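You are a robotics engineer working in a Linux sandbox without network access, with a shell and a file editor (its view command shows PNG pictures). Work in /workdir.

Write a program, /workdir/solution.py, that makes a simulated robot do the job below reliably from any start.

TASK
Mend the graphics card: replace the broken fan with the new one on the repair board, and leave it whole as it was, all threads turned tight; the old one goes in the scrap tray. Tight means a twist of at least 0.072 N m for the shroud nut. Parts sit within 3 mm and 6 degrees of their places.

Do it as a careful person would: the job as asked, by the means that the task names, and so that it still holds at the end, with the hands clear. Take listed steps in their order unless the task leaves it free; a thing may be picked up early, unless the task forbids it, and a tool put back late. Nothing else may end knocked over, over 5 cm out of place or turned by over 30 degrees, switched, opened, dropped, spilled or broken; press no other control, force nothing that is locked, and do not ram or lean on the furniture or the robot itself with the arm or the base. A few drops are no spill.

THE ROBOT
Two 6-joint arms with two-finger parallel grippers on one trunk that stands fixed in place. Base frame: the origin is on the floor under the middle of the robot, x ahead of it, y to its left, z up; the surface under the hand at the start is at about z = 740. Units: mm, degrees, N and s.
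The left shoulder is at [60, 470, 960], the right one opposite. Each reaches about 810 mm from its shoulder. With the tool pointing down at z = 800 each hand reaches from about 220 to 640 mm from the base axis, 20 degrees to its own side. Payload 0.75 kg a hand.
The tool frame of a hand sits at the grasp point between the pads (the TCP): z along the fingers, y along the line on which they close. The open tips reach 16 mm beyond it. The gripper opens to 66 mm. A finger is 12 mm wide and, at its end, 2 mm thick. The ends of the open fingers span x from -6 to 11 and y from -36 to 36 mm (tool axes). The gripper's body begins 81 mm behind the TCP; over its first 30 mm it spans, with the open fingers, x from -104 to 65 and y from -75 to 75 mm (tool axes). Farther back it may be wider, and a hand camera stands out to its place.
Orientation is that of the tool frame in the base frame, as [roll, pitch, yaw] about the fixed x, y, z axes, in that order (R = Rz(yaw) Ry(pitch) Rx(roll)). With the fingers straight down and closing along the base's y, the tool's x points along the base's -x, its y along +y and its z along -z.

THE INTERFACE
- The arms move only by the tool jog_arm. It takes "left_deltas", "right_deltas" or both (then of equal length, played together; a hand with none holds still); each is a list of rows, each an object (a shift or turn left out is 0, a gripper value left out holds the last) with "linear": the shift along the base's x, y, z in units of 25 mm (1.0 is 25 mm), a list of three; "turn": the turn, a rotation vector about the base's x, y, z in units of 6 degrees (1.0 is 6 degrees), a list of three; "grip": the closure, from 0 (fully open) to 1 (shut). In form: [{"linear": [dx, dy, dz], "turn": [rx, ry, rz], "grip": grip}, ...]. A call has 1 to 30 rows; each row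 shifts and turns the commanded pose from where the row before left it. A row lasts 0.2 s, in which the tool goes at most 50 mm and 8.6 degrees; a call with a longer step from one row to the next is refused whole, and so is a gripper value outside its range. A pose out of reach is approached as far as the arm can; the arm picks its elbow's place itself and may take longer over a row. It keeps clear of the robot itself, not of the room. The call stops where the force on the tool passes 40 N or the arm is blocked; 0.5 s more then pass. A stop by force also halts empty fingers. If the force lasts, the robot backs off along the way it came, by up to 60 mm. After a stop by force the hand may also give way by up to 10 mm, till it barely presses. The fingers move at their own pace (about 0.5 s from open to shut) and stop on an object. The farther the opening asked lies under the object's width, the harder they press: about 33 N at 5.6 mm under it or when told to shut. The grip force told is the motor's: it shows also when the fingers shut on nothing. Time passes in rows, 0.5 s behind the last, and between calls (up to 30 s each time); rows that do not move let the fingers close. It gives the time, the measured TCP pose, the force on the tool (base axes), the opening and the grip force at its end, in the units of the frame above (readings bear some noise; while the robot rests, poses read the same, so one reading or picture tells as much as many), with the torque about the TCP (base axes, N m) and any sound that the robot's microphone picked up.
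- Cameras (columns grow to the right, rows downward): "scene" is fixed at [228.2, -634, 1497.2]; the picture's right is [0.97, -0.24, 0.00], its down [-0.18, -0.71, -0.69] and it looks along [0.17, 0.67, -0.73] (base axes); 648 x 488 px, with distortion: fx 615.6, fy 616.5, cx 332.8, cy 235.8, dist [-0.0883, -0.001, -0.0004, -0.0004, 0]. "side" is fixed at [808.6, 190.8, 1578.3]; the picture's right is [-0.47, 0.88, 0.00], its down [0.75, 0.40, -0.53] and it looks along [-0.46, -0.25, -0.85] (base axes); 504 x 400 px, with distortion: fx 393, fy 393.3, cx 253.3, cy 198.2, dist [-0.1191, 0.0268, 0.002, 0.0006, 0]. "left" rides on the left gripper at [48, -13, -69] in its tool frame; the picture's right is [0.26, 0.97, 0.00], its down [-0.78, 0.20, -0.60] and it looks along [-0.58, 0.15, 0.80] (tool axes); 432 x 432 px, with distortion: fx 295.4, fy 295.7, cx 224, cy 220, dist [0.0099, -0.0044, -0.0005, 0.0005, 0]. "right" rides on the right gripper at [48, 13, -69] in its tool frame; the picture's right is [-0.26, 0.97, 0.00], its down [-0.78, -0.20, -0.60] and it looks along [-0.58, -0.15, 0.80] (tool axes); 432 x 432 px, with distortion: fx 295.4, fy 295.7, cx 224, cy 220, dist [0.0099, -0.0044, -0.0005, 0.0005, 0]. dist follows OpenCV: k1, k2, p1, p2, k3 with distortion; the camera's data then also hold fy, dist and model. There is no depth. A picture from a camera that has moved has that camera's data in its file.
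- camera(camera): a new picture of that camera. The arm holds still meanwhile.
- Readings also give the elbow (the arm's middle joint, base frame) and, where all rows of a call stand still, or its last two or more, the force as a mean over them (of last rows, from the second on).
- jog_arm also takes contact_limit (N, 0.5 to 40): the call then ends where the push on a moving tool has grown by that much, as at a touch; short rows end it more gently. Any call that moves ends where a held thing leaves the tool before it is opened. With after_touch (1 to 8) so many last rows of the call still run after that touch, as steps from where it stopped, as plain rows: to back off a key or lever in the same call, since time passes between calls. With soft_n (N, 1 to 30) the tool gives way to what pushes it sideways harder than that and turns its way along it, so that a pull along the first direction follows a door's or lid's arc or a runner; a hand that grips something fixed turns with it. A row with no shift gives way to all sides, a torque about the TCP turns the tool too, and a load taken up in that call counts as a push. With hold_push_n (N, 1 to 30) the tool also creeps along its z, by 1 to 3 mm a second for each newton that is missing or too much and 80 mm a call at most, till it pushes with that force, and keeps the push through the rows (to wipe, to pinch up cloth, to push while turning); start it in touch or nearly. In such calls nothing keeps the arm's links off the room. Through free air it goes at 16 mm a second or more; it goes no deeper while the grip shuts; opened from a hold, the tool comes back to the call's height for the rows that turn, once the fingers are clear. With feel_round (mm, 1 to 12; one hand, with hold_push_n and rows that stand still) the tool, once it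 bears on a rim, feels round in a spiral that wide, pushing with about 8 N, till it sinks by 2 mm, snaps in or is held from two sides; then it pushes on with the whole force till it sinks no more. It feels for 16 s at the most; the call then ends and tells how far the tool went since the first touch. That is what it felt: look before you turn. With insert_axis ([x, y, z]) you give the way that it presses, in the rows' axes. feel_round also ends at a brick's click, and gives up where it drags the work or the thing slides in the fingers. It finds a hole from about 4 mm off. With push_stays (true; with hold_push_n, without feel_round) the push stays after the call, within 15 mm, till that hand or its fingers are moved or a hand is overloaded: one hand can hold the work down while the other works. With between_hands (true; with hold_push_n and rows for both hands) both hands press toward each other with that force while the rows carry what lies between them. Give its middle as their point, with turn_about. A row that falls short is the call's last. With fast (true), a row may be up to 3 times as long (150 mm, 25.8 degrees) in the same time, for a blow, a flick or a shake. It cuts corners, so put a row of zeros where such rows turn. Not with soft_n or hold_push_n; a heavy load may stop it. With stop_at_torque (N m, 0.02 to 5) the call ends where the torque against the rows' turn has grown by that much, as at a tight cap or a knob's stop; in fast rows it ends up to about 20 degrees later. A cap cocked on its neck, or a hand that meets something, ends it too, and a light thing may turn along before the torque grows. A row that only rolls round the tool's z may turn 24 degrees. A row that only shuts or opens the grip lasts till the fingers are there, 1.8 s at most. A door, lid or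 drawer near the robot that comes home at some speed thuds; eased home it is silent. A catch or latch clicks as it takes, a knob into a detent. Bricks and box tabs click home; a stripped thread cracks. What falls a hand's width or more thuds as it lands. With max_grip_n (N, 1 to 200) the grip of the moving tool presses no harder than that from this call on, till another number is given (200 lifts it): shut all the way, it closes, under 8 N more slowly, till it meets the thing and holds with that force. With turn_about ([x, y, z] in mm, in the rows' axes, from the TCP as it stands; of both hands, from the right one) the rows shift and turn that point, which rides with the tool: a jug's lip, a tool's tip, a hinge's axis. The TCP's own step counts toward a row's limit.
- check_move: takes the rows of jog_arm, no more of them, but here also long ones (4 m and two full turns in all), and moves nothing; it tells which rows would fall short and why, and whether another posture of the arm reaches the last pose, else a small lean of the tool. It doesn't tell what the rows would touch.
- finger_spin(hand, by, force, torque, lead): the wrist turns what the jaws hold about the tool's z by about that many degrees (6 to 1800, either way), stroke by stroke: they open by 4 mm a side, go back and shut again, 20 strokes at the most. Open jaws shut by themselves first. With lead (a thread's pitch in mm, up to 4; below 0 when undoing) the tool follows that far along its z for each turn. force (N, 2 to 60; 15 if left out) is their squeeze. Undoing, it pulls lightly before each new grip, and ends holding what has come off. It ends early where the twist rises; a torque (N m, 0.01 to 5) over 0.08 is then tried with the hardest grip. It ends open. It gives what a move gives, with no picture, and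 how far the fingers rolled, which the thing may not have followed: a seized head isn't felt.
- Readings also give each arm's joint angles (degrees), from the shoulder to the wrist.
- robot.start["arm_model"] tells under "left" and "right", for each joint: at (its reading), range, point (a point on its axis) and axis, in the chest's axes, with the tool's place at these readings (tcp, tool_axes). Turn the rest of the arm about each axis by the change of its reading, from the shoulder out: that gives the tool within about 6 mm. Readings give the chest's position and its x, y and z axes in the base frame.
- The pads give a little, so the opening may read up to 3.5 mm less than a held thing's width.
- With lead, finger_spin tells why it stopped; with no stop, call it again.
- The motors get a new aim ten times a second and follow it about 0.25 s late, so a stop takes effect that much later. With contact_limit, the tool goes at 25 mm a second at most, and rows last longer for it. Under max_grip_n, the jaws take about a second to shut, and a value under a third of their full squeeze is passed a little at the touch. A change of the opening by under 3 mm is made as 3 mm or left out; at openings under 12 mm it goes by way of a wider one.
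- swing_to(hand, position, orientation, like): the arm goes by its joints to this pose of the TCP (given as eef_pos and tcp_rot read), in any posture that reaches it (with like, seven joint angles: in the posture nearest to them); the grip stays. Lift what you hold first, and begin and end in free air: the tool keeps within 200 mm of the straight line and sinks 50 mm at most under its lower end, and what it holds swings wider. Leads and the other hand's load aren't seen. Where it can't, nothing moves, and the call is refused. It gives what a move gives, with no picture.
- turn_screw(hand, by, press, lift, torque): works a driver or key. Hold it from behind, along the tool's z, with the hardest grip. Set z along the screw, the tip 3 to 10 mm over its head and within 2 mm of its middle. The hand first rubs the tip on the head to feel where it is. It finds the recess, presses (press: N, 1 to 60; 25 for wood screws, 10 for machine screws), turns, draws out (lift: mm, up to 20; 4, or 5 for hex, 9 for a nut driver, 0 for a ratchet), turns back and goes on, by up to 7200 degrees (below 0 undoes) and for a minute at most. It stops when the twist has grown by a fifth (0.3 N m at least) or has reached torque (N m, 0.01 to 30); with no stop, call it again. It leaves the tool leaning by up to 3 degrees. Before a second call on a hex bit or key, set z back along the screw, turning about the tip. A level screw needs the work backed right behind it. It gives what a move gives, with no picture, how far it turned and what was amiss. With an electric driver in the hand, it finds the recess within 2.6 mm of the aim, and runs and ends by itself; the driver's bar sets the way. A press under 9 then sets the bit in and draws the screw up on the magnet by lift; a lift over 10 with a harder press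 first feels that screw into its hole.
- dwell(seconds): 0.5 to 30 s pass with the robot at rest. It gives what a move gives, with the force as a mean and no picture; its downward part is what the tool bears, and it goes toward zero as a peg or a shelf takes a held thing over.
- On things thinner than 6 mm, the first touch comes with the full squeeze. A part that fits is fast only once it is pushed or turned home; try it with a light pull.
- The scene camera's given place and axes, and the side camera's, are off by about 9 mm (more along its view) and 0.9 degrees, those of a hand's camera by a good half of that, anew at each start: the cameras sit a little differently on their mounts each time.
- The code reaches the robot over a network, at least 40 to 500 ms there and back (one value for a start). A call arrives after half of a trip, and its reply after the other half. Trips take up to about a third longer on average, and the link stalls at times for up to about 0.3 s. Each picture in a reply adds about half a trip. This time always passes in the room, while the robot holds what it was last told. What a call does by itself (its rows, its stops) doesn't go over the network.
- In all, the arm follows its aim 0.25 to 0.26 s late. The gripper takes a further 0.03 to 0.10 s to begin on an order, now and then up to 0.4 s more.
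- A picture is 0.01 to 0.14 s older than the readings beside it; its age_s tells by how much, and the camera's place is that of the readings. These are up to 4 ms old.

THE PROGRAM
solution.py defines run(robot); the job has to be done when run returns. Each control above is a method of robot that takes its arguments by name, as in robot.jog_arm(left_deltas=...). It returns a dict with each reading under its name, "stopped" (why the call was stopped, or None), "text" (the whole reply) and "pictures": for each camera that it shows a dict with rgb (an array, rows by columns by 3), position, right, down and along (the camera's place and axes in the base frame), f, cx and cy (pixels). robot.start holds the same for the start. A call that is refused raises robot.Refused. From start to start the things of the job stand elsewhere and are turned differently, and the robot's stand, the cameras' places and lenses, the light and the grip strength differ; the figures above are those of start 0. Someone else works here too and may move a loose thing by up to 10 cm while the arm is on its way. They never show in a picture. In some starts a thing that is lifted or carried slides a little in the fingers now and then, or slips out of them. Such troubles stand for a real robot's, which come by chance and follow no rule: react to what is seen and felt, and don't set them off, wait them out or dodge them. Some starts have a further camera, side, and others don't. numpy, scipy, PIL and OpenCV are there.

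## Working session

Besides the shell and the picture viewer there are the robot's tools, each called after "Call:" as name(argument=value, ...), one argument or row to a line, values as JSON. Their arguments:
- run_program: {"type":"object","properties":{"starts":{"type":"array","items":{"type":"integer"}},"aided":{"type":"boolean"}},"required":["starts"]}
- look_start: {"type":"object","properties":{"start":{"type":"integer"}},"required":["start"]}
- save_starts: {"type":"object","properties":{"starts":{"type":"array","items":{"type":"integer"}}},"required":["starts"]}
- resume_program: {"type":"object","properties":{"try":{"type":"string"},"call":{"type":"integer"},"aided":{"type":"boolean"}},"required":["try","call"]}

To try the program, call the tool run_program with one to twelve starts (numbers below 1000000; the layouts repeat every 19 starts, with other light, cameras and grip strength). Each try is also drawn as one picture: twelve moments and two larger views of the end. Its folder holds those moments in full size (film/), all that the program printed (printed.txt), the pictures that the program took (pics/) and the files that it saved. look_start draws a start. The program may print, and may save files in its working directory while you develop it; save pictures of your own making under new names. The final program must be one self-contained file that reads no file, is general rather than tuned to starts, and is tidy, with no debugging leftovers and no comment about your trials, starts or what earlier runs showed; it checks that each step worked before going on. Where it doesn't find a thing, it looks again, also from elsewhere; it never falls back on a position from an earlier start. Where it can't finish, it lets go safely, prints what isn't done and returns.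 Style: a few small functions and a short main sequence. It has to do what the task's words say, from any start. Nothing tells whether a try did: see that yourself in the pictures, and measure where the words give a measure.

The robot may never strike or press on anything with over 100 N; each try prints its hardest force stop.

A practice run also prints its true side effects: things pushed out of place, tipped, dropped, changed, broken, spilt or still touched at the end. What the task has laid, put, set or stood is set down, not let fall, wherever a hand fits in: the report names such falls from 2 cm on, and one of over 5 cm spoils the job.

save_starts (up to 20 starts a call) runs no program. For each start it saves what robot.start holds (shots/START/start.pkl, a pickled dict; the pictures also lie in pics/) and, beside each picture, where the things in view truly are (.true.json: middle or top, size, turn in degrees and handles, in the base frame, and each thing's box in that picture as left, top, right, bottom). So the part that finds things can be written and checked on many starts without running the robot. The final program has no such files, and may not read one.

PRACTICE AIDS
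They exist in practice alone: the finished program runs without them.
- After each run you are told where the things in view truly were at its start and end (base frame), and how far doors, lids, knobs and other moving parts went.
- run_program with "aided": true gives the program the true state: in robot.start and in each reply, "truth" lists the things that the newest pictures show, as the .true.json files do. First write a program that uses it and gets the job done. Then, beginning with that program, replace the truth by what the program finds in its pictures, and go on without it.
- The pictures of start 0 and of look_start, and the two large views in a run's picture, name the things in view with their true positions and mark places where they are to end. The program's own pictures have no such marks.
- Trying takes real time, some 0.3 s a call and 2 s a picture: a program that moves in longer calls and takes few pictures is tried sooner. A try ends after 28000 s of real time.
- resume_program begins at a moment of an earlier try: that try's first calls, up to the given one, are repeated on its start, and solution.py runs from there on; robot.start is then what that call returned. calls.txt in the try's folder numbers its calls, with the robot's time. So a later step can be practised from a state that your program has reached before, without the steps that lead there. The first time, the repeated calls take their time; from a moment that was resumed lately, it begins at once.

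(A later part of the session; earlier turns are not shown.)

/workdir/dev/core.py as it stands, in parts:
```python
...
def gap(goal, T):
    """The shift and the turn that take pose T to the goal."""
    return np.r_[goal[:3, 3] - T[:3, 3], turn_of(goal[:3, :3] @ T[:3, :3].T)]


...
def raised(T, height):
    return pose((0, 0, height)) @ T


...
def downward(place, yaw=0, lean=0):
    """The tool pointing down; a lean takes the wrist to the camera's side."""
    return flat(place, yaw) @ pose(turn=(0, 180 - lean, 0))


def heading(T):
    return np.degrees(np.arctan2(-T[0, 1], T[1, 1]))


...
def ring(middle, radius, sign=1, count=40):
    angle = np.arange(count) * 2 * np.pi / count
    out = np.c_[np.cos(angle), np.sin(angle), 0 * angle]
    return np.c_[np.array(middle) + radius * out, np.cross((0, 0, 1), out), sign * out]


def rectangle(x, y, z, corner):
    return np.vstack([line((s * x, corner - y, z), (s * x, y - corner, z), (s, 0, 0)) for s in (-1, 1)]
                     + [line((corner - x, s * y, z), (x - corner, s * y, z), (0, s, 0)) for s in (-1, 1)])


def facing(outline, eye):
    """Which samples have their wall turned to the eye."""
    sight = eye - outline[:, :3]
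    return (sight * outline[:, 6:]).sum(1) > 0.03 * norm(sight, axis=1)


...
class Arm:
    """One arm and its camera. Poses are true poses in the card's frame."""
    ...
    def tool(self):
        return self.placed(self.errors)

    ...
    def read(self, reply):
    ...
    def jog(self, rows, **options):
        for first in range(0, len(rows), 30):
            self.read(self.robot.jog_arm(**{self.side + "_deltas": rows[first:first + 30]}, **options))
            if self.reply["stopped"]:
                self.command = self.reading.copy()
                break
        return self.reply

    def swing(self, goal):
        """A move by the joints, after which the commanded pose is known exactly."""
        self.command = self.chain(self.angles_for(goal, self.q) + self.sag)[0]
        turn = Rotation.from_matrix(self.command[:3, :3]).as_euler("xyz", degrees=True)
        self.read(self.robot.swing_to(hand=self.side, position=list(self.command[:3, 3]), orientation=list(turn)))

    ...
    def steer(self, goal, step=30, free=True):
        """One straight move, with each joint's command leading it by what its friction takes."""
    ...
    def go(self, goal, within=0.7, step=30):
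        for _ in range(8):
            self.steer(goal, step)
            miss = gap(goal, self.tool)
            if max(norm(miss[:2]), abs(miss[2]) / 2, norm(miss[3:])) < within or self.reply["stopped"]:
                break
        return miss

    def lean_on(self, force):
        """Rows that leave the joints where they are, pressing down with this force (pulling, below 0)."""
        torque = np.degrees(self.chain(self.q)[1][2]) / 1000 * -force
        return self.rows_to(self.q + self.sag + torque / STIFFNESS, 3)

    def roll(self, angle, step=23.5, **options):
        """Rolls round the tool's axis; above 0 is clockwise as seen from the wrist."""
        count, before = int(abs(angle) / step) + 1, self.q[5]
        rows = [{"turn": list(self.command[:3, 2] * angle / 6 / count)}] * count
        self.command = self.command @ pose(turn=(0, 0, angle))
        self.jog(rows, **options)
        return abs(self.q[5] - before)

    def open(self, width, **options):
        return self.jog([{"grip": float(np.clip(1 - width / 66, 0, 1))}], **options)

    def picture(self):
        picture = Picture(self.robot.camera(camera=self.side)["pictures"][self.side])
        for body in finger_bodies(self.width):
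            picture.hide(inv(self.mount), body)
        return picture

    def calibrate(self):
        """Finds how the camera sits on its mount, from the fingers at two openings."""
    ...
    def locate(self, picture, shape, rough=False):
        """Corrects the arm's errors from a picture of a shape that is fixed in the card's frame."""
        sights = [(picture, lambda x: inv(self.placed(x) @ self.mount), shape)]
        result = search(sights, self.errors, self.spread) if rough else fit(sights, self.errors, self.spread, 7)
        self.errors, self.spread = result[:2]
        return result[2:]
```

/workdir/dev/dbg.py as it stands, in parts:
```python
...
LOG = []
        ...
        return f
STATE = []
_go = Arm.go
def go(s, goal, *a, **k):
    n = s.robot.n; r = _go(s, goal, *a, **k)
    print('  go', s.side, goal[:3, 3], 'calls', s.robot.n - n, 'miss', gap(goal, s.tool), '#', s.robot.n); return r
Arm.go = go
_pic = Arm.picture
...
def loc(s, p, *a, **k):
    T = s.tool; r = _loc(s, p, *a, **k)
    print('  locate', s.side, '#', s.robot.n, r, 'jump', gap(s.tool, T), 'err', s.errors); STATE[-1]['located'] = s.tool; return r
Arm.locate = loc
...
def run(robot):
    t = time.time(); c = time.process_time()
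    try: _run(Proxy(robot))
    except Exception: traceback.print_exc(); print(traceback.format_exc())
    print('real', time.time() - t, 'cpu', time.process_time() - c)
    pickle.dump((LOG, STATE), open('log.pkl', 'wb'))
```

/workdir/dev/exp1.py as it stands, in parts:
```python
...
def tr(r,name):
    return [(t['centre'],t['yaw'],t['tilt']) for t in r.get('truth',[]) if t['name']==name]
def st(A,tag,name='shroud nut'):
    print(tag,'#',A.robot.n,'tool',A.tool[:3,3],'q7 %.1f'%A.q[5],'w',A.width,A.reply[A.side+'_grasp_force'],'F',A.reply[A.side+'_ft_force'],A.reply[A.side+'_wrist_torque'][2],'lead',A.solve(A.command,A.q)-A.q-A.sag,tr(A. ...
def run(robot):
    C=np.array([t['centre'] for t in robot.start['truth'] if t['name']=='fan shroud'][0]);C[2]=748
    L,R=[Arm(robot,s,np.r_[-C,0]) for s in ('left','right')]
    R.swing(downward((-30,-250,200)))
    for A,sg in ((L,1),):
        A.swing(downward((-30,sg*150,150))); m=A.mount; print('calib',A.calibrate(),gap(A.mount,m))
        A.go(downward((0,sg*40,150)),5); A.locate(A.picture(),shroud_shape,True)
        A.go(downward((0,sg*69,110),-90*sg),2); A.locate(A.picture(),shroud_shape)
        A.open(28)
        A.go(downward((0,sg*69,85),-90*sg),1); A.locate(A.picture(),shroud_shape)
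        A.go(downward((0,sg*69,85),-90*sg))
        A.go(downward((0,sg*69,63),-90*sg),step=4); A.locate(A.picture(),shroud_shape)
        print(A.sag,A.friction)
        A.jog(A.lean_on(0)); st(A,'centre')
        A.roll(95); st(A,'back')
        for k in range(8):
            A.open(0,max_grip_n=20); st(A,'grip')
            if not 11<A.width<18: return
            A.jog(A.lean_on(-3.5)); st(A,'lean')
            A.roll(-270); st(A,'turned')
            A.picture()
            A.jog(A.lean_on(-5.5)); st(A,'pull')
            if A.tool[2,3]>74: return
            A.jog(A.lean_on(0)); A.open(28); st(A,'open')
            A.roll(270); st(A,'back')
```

View /workdir/a.png

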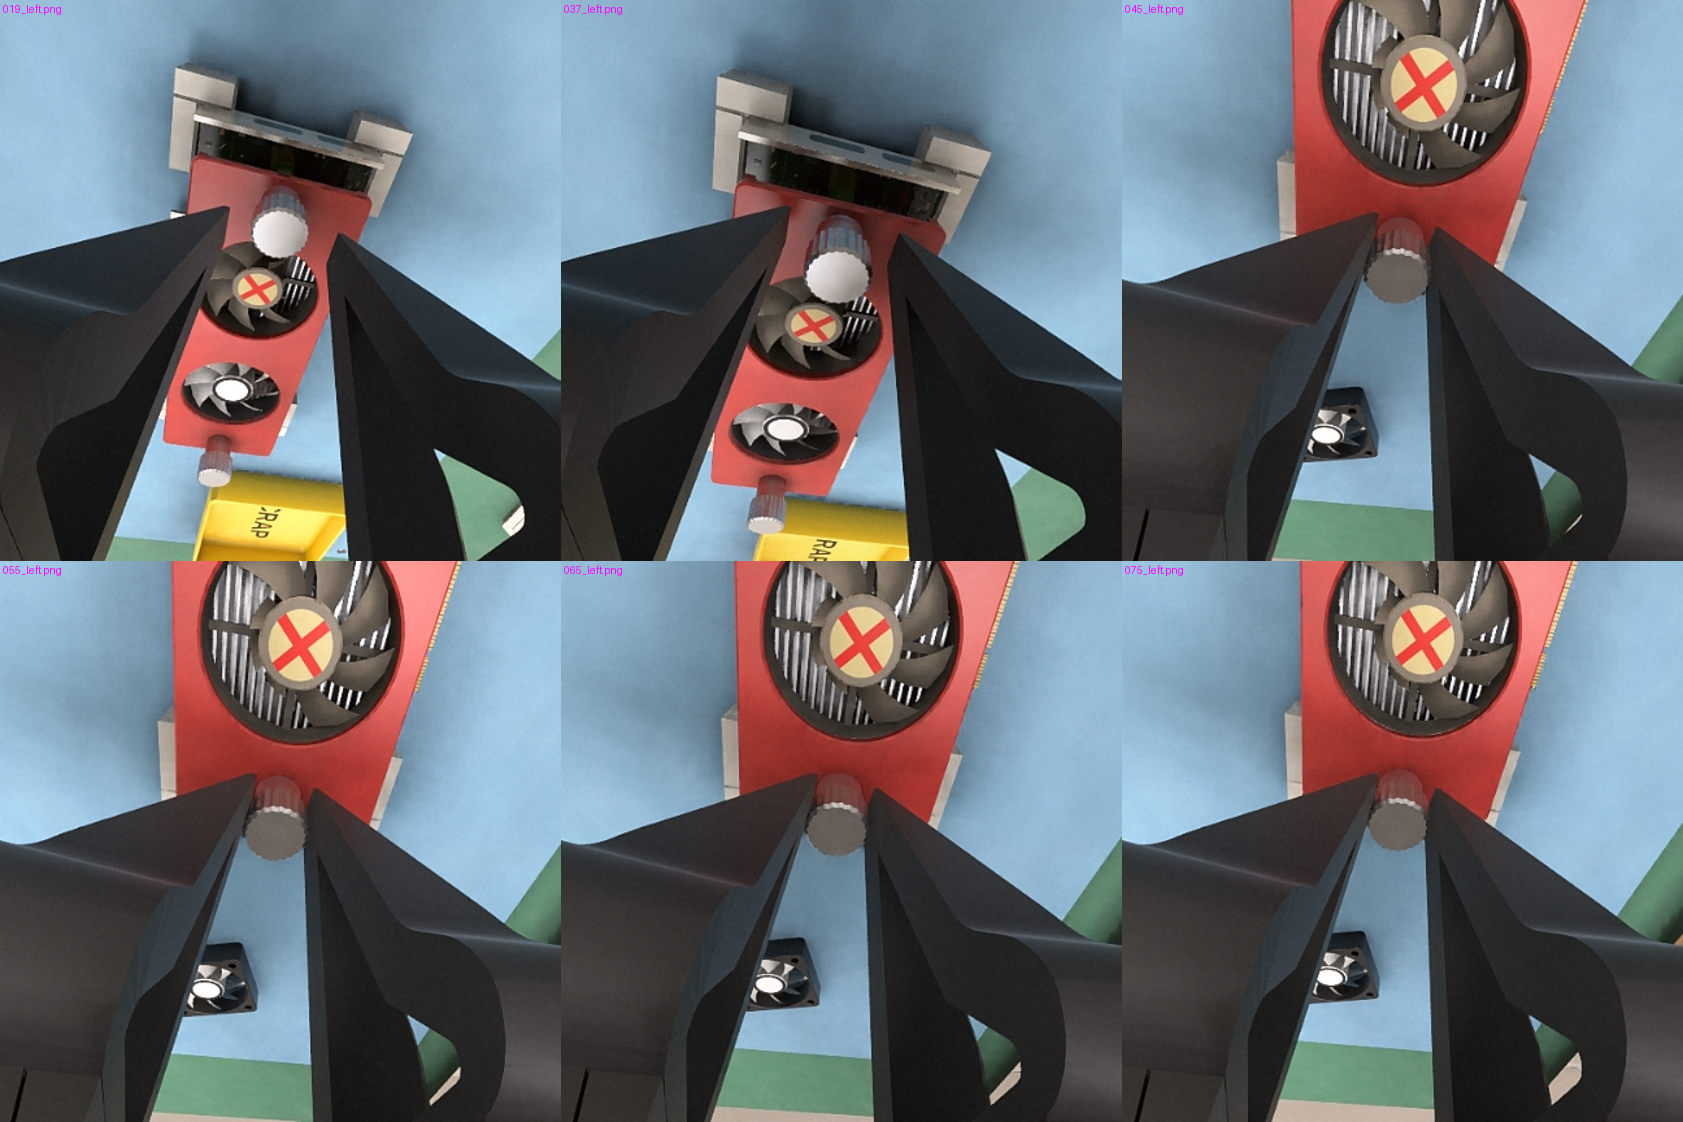

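```bash
cd /workdir && python3 - <<'E'
s=open('dev/exp1.py').read()
a=s.index("        A.jog(A.lean_on(0)); st(A,'centre')")
s=s[:a]+'''        for k in range(16):
            A.jog(A.lean_on(0)); A.roll(A.q[5]+165); h=heading(A.tool)
            A.go(downward((0,69,63+0.7*k),h),0.9)
            A.open(0,max_grip_n=20)
            if not 11<A.width<18: return
            A.jog(A.lean_on(-1.5))
            A.roll(-330); st(A,'turned%d'%k)
            if k>=2:
                T=A.tool; A.steer(raised(T,3),1,False); st(A,'pull')
                sz=tr(A.reply,'fan shroud')[0][0][2]; print('shroud',sz)
                if sz==783 and A.tool[2,3]-T[2,3]>2.5: break
                A.steer(T,1,False)
            A.open(28)
        A.picture()
        A.go(raised(A.tool,15),2,3); A.picture(); st(A,'off')
'''
open('dev/exp1.py','w').write(s)
s=open('dev/dbg.py').read()
s=s.replace("    print('  go',","    if VERBOSE: print('  go',").replace("gap(goal, s.tool), '#', s.robot.n); return r","gap(goal, s.tool), '#', s.robot.n)\n    GOS.append((s.robot.n - n, a, k, gap(goal, s.tool))); return r").replace("STATE = []","STATE = []; GOS = []; VERBOSE = False")
s=s.replace("pickle.dump((LOG, STATE), open('log.pkl', 'wb'))","pickle.dump((LOG, STATE), open('log.pkl', 'wb')); pickle.dump(GOS, open('gos.pkl', 'wb'))")
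s=s.replace(", 'err', s.errors)",")")
open('dev/dbg.py','w').write(s)
E
sed -i "s/^def st(A,tag.*/def st(A,tag,name='shroud nut'):/; s/    print(tag,'#',A.robot.n,'tool'.*/    print(tag,'#',A.robot.n,A.tool[:3,3],'q7 %.1f'%A.q[5],'w',A.width,'F',A.reply[A.side+'_ft_force'],A.reply[A.side+'_wrist_torque'][2],tr(A.reply,name)[:1])/" dev/exp1.py
cat dev/core.py dev/exp1.py dev/dbg.py > solution.py
```

```text
(no output)
```

Call:
run_program(
  starts=[9],
  aided=true,
)

```text
start 9: the program ran to its end; ended at 140 s after 84 calls; force stops 0; side effects: gpu nut0 is still touched; picture: runs/012_start9/film.png
truly, at the start (base frame, mm): fan shroud middle [343.0, 22.0, 783.0], turned -90.0 degrees; fan middle [365.0, 238.0, 754.0], turned -73.0 degrees; fan middle [343.0, -9.0, 780.0], turned -90.0 degrees; shroud nut middle [343.0, 91.0, 799.0], turned -90.0 degrees; shroud nut middle [343.0, -47.0, 799.0], turned -90.0 degrees; broken fan middle [343.0, 53.0, 780.0], turned -90.0 degrees; scrap tray top [403.0, -213.0, 752.0], turned -90.0 degrees; scrap tray middle [403.0, -213.0, 760.0], turned -90.0 degrees; graphics card middle [339.0, 23.0, 777.0], turned -90.0 degrees; repair board middle [363.0, 22.0, 752.0], turned -90.0 degrees; graphics card leaflet middle [687.0, 28.0, 873.0], turned -81.0 degrees
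truly, at the end (base frame, mm): fan shroud middle [343.0, 22.0, 783.0], turned -90.0 degrees; fan middle [365.0, 238.0, 754.0], turned -73.0 degrees; fan middle [343.0, -9.0, 780.0], turned -90.0 degrees; shroud nut middle [345.0, 88.0, 826.0], turned 64.0 degrees; shroud nut middle [343.0, -47.0, 799.0], turned -90.0 degrees; broken fan middle [344.0, 52.0, 780.0], turned -90.0 degrees; scrap tray top [403.0, -213.0, 752.0], turned -90.0 degrees; graphics card middle [339.0, 23.0, 777.0], turned -90.0 degrees; repair board middle [363.0, 22.0, 752.0], turned -90.0 degrees; scrap tray middle [403.0, -213.0, 760.0], turned -90.0 degrees; graphics card leaflet middle [687.0, 28.0, 873.0], turned -81.0 degrees
calib 0.9790794979079498 [ 3.67  2.8  -2.5  -0.13  0.4   0.25]
  locate left # 8 (106, 0.9464285714285714) jump [ 2.1   4.09  2.08 -0.28  2.65  1.33]
  locate left # 10 (167, 0.9597701149425287) jump [-0.88  1.05 -0.55 -0.09 -0.12 -0.16]
  locate left # 14 (104, 0.9369369369369369) jump [ 0.23 -0.26  0.13  0.03  0.02  0.03]
  locate left # 19 (94, 0.9038461538461539) jump [-0.02 -0.09  0.07  0.05  0.01 -0.01]
[-0.02 -0.98 -0.72  0.02  0.28  0.01] [0.14 0.82 0.44 0.15 0.2  0.11]
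turned0 # 25 [ 0.36 68.4  63.74] q7 164.6 w 14.4 F [1.6, -3.1, -0.1] 0.04 [([343.0, 91.0, 800.0], -119.0, 0)]
turned1 # 32 [ 0.62 68.79 64.85] q7 164.5 w 14.4 F [0.8, -1.9, 1.4] -0.07 [([344.0, 91.0, 801.0], -148.0, 0)]
turned2 # 40 [-0.58 69.58 63.76] q7 164.8 w 14.4 F [-0.2, 0.5, 1.0] -0.05 [([343.0, 91.0, 801.0], -178.0, 0)]
pull # 41 [-0.3  69.36 66.26] q7 164.9 w 14.4 F [5.2, -7.3, -6.5] 0.03 [([343.0, 90.0, 803.0], -178.0, 1)]
shroud 784.0
turned3 # 51 [-0.09 68.56 66.66] q7 164.9 w 14.4 F [4.3, -6.4, 0.8] 0.01 [([343.0, 91.0, 802.0], 153.0, 0)]
pull # 52 [-0.41 68.86 66.97] q7 164.8 w 14.4 F [0.9, -1.5, -5.9] 0.04 [([343.0, 91.0, 802.0], 153.0, 0)]
shroud 783.0
turned4 # 60 [ 0.23 68.52 66.32] q7 165.0 w 14.4 F [-2.7, 2.2, -3.6] 0.02 [([343.0, 91.0, 803.0], 123.0, 0)]
pull # 61 [ 0.08 68.48 68.34] q7 165.0 w 14.4 F [0.0, -0.1, -8.0] -0.06 [([343.0, 91.0, 805.0], 123.0, 1)]
shroud 784.0
turned5 # 71 [-0.24 70.53 66.49] q7 164.3 w 14.4 F [-1.2, 2.2, -2.7] 0.04 [([343.0, 91.0, 803.0], 93.0, 0)]
pull # 72 [-0.38 70.32 67.8 ] q7 164.4 w 14.4 F [1.1, -0.1, -7.7] -0.02 [([343.0, 91.0, 805.0], 93.0, 1)]
shroud 784.0
turned6 # 80 [ 0.61 68.34 67.57] q7 164.8 w 14.4 F [1.0, -0.4, 1.2] -0.04 [([343.0, 90.0, 804.0], 63.0, 1)]
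pull # 81 [ 1.69 66.44 73.75] q7 165.2 w 14.4 F [0.7, 0.2, -5.1] 0.02 [([345.0, 89.0, 810.0], 64.0, 1)]
shroud 783.0
off # 84 [ 2.16 65.77 89.82] q7 165.1 w 14.4 F [0.5, -0.7, -4.9] 0.0 [([345.0, 88.0, 826.0], 64.0, 1)]
real 175.71623134613037 cpu 1.19144415
```

```bash
cd /workdir && cat > dev/dbg.py <<'E'


# ======================= DEV ONLY
import pickle, time, traceback, copy
np.set_printoptions(precision=2, suppress=True, linewidth=200)
LOG = []; STATE = []; GOS = []; SNAP = {}; ARMS = {}
VERBOSE = globals().get('VERBOSE', False)
class Proxy:
    def __init__(s, robot):
        s._r = robot; s.start = robot.start; s.Refused = robot.Refused; s.n = 0; s.last = robot.start; LOG.append(('start', {}, robot.start))
    def __getattr__(s, name):
        def f(**k):
            r = getattr(s._r, name)(**k); s.n += 1; LOG.append((name, k, r)); s.last = r
            extra = [l[:160] for l in r['text'].split('\n') if not l.startswith(('time', 'left_', 'right_', 'chest', 'taken', 'left joints allow', 'right joints allow', 'stops so far'))]
            if extra and name != 'check_move': print('  #', s.n, name, {a: b for a, b in k.items() if 'deltas' not in a}, extra)
            return r
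        return f
_init = Arm.__init__
def init(s, *a, **k):
    _init(s, *a, **k); ARMS[s.side] = s
Arm.__init__ = init
def checkpoint(name, extra=None):
    r = ARMS['left'].robot
    SNAP[name] = (r.n, r.start, {k: copy.deepcopy({a: b for a, b in A.__dict__.items() if a != 'robot'}) for k, A in ARMS.items()}, copy.deepcopy(extra))
    print('CHECKPOINT', name, '#', r.n, 't', ARMS['left'].reply.get('time'), ARMS['right'].reply.get('time'))
    pickle.dump(SNAP, open('snap.pkl', 'wb'))
def restore(robot, run, name):
    n, start, arms, extra = pickle.load(open('/workdir/runs/%s/snap.pkl' % run, 'rb'))[name]
    robot.n = n; robot.start = start; LOG[0] = ('start', {}, start); LOG.extend([('old', {}, {})] * n)
    for k, d in arms.items():
        A = ARMS[k] = Arm.__new__(Arm); A.__dict__.update(d); A.robot = robot
    return ARMS['left'], ARMS['right'], extra
def tr(name):
    return [(t['centre'], t['yaw'], t['tilt']) for t in ARMS['left'].robot.last.get('truth', []) if t['name'] == name]
def st(A, tag, name='shroud nut'):
    print(tag, '#', A.robot.n, A.tool[:3, 3], 'q7 %.1f' % A.q[5], 'w', A.width, 'F', A.reply[A.side + '_ft_force'], A.reply[A.side + '_wrist_torque'][2], tr(name))
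_go = Arm.go
def go(s, goal, *a, **k):
    n = s.robot.n; r = _go(s, goal, *a, **k)
    if VERBOSE: print('  go', s.side, goal[:3, 3], 'calls', s.robot.n - n, 'miss', gap(goal, s.tool), '#', s.robot.n)
    GOS.append((s.robot.n - n, a, k, gap(goal, s.tool))); return r
Arm.go = go
_pic = Arm.picture
def pic(s, *a, **k):
    p = _pic(s, *a, **k); p.n = s.robot.n
    cv2.imwrite('n%03d.png' % p.n, p.rgb[:, :, ::-1])
    STATE.append(dict(n=p.n, side=s.side, q=s.q.copy(), errors=s.errors.copy(), spread=s.spread.copy(), mount=s.mount.copy(), tool=s.tool, width=s.width)); return p
Arm.picture = pic
_loc = Arm.locate
def loc(s, p, *a, **k):
    T = s.tool; r = _loc(s, p, *a, **k)
    print('  locate', s.side, '#', s.robot.n, np.array(r), 'jump', gap(s.tool, T)); STATE[-1]['located'] = s.tool; return r
Arm.locate = loc
_run = run
def run(robot):
    t = time.time(); c = time.process_time()
    try: _run(Proxy(robot))
    except Exception: print(traceback.format_exc())
    print('real %.0f cpu %.1f' % (time.time() - t, time.process_time() - c))
    pickle.dump((LOG, STATE), open('log.pkl', 'wb')); pickle.dump(GOS, open('gos.pkl', 'wb'))
E
cat > dev/exp1.py <<'E'

def shroud_shape(eye):
    o=np.vstack([rectangle(29.05,78.1,41,4)]+[ring((0,s*31,41),22.85,-1) for s in (-1,1)])
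    return [("red",o[~facing(o,eye)])]
def run(robot):
    C=np.array([t['centre'] for t in robot.start['truth'] if t['name']=='fan shroud'][0]);C[2]=748
    L,R=[Arm(robot,s,np.r_[-C,0]) for s in ('left','right')]
    R.swing(downward((-30,-250,200)))
    for A,sg in ((L,1),(R,-1)):
        A.swing(downward((-30,sg*150,150))); m=A.mount; print('calib',A.calibrate(),gap(A.mount,m))
        A.go(downward((0,sg*40,150)),5); A.locate(A.picture(),shroud_shape,True)
        A.go(downward((0,sg*69,110),-90*sg),2); A.locate(A.picture(),shroud_shape)
        A.open(28)
        A.go(downward((0,sg*69,85),-90*sg),1); A.locate(A.picture(),shroud_shape)
        A.go(downward((0,sg*69,63),-90*sg),1,step=4); A.locate(A.picture(),shroud_shape)
        for k in range(7):
            A.open(28); A.jog(A.lean_on(0)); A.roll(sg*A.q[5]+165); h=heading(A.tool)
            A.go(downward((0,sg*69,63+0.7*k),h),0.9)
            A.open(0,max_grip_n=20)
            if not 11<A.width<18: return
            A.jog(A.lean_on(-1.5))
            A.roll(-330)
        st(A,'turned'); A.go(raised(A.tool,16),2,3); st(A,'off')
        A.go(downward((0,sg*69,85),-90*sg),2); A.locate(A.picture(),shroud_shape)
        A.go(downward((0,sg*100,85),-90*sg),2); A.picture()
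        A.go(downward((0,sg*130,75),-90*sg),2); A.picture()
        A.go(downward((0,sg*130,26),-90*sg),1,8); A.picture(); st(A,'above')
        A.steer(downward((0,sg*130,19),-90*sg),2,False); st(A,'down')
        A.open(28); st(A,'open'); A.picture()
        A.go(downward((0,sg*130,60),-90*sg),3,8); A.picture(); st(A,'left')
        A.go(downward((-30,sg*250,200)),5)
    checkpoint('nuts off')
    A=L;sg=1
    A.open(66)
    A.go(downward((0,0,90),-90),2); A.locate(A.picture(),shroud_shape)
    A.go(downward((0,0,65),-90),1); A.locate(A.picture(),shroud_shape)
    A.go(downward((0,0,47),-90),step=4); A.locate(A.picture(),shroud_shape)
    A.open(0,max_grip_n=20); st(A,'grip','fan shroud'); A.picture()
    if A.width<54: return
    A.go(downward((0,0,72),-90),1.5,step=2); A.picture(); st(A,'up','fan shroud')
    A.go(downward((0,0,85),-90),2,step=4); A.picture()
    A.go(downward((90,0,85),-90),2); A.picture()
    A.go(downward((90,0,23),-90),1,step=8); st(A,'above','fan shroud')
    A.steer(downward((90,0,16),-90),2,False); st(A,'down','fan shroud')
    A.open(66)
    A.go(downward((90,0,70),-90),2,step=6); A.picture(); st(A,'left','fan shroud')
    checkpoint('shroud off')
    for p,y in (((0,69,110),-90),((0,31,110),-90),((0,31,70),0),((0,0,110),0),((0,69,80),0),((0,31,70),80),((0,31,62),-90)):
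        A.go(downward(p,y),2); A.picture()
    checkpoint('over fan')
E
cat dev/core.py dev/exp1.py dev/dbg.py > solution.py
```

```text
(no output)
```

Call:
run_program(
  starts=[9],
  aided=true,
)

```text
start 9: the program ran to its end; ended at 472 s after 283 calls; force stops 0; side effects: none; picture: runs/013_start9/film.png
truly, at the start (base frame, mm): fan shroud middle [343.0, 22.0, 783.0], turned -90.0 degrees; fan middle [365.0, 238.0, 754.0], turned -73.0 degrees; fan middle [343.0, -9.0, 780.0], turned -90.0 degrees; shroud nut middle [343.0, 91.0, 799.0], turned -90.0 degrees; shroud nut middle [343.0, -47.0, 799.0], turned -90.0 degrees; broken fan middle [343.0, 53.0, 780.0], turned -90.0 degrees; scrap tray top [403.0, -213.0, 752.0], turned -90.0 degrees; scrap tray middle [403.0, -213.0, 760.0], turned -90.0 degrees; graphics card middle [339.0, 23.0, 777.0], turned -90.0 degrees; repair board middle [363.0, 22.0, 752.0], turned -90.0 degrees; graphics card leaflet middle [687.0, 28.0, 873.0], turned -81.0 degrees
truly, at the end (base frame, mm): fan shroud middle [433.0, 20.0, 754.0], turned -90.0 degrees; fan middle [365.0, 238.0, 754.0], turned -72.0 degrees; fan middle [343.0, -10.0, 780.0], turned -90.0 degrees; shroud nut middle [346.0, 151.0, 758.0], turned -136.0 degrees; shroud nut middle [343.0, -110.0, 758.0], turned -61.0 degrees; broken fan middle [343.0, 52.0, 780.0], turned -90.0 degrees; scrap tray top [403.0, -213.0, 752.0], turned -90.0 degrees; graphics card middle [339.0, 23.0, 777.0], turned -90.0 degrees; repair board middle [363.0, 22.0, 752.0], turned -90.0 degrees; scrap tray middle [403.0, -213.0, 760.0], turned -90.0 degrees; graphics card leaflet middle [687.0, 28.0, 873.0], turned -81.0 degrees
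151.0, 758.0], -136.0, 0), ([343.0, -47.0, 799.0], -90.0, 0)]
calib 0.9831223628691983 [-0.56 -3.57 -4.21 -0.61  0.2   0.03]
  locate right # 95 [109.     0.94] jump [ 0.39  7.36  0.08  0.35 -2.02 -0.3 ]
  locate right # 98 [170.     0.98] jump [-2.08 -0.1  -0.61 -0.44 -0.61  0.19]
  locate right # 101 [104.     0.96] jump [ 0.15  0.22  0.07 -0.02 -0.04 -0.03]
  locate right # 103 [100.     0.94] jump [-0.31 -0.08 -0.12 -0.08 -0.09  0.03]
turned # 166 [ -0.59 -68.75  66.48] q7 -165.9 w 14.4 F [2.4, 4.1, -0.4] 0.03 [([346.0, 151.0, 758.0], -136.0, 0), ([344.0, -47.0, 803.0], 53.0, 1)]
off # 167 [ -0.05 -68.14  83.54] q7 -166.2 w 14.4 F [0.2, 1.5, -5.6] 0.03 [([346.0, 151.0, 758.0], -136.0, 0), ([344.0, -46.0, 821.0], 54.0, 1)]
  # 168 jog_arm {} ['right hand out of reach, approached as far as the arm can: row 13 (row 13: joint 6 at its end (1 is at the shoulder); short by 3.0 mm and 1.0 degrees)']
  locate right # 177 [64.    0.91] jump [ 0.15 -0.11 -0.39  0.02  0.03 -0.26]
above # 204 [   0.36 -130.52   25.21] q7 -56.2 w 14.4 F [2.0, 2.6, -4.0] 0.07 [([346.0, 151.0, 758.0], -136.0, 0), ([344.0, -110.0, 763.0], -61.0, 1)]
down # 205 [  -0.18 -129.64   20.74] q7 -55.7 w 14.4 F [-6.1, -8.0, 6.7] 0.04 [([346.0, 151.0, 758.0], -136.0, 0), ([343.0, -110.0, 758.0], -61.0, 1)]
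open # 206 [  -0.47 -129.86   20.73] q7 -55.7 w 27.7 F [-1.3, -1.9, -0.1] 0.04 [([346.0, 151.0, 758.0], -136.0, 0), ([343.0, -110.0, 758.0], -61.0, 0)]
left # 216 [  -0.27 -130.74   59.16] q7 -53.2 w 27.7 F [-3.9, -2.7, -2.8] 0.07 [([346.0, 151.0, 758.0], -136.0, 0), ([343.0, -110.0, 758.0], -61.0, 0)]
CHECKPOINT nuts off # 224 t 147.5 393.5
  locate left # 229 [139.   1.] jump [ 0.27 -0.13 -0.03  0.    0.01 -0.51]
  locate left # 236 [140.     0.99] jump [-0.06  0.15  0.17 -0.02 -0.04  0.02]
  locate left # 240 [131.     0.98] jump [ 0.17 -0.05  0.04 -0.   -0.02 -0.02]
grip # 241 [ 0.69 -0.6  46.28] q7 -30.9 w 57.4 F [-7.0, 10.0, 1.2] 0.0 [([343.0, 22.0, 783.0], -90.0, 0)]
up # 244 [ 1.01 -0.54 71.15] q7 -31.2 w 57.4 F [1.9, -2.3, -5.6] -0.06 [([344.0, 22.0, 807.0], -90.0, 0)]
above # 259 [89.39  1.03 20.66] q7 -38.7 w 57.4 F [11.9, -16.0, -5.2] 0.03 [([432.0, 22.0, 757.0], -90.0, 0)]
down # 260 [90.57 -0.3  18.6 ] q7 -38.7 w 57.4 F [-3.9, 4.2, 4.8] 0.01 [([433.0, 20.0, 755.0], -90.0, 0)]
left # 263 [89.58  0.5  70.52] q7 -38.6 w 66.1 F [0.0, 0.8, -3.8] 0.01 [([433.0, 20.0, 754.0], -90.0, 0)]
CHECKPOINT shroud off # 263 t 443.0 393.5
CHECKPOINT over fan # 283 t 471.7 393.5
real 533 cpu 4.2
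```

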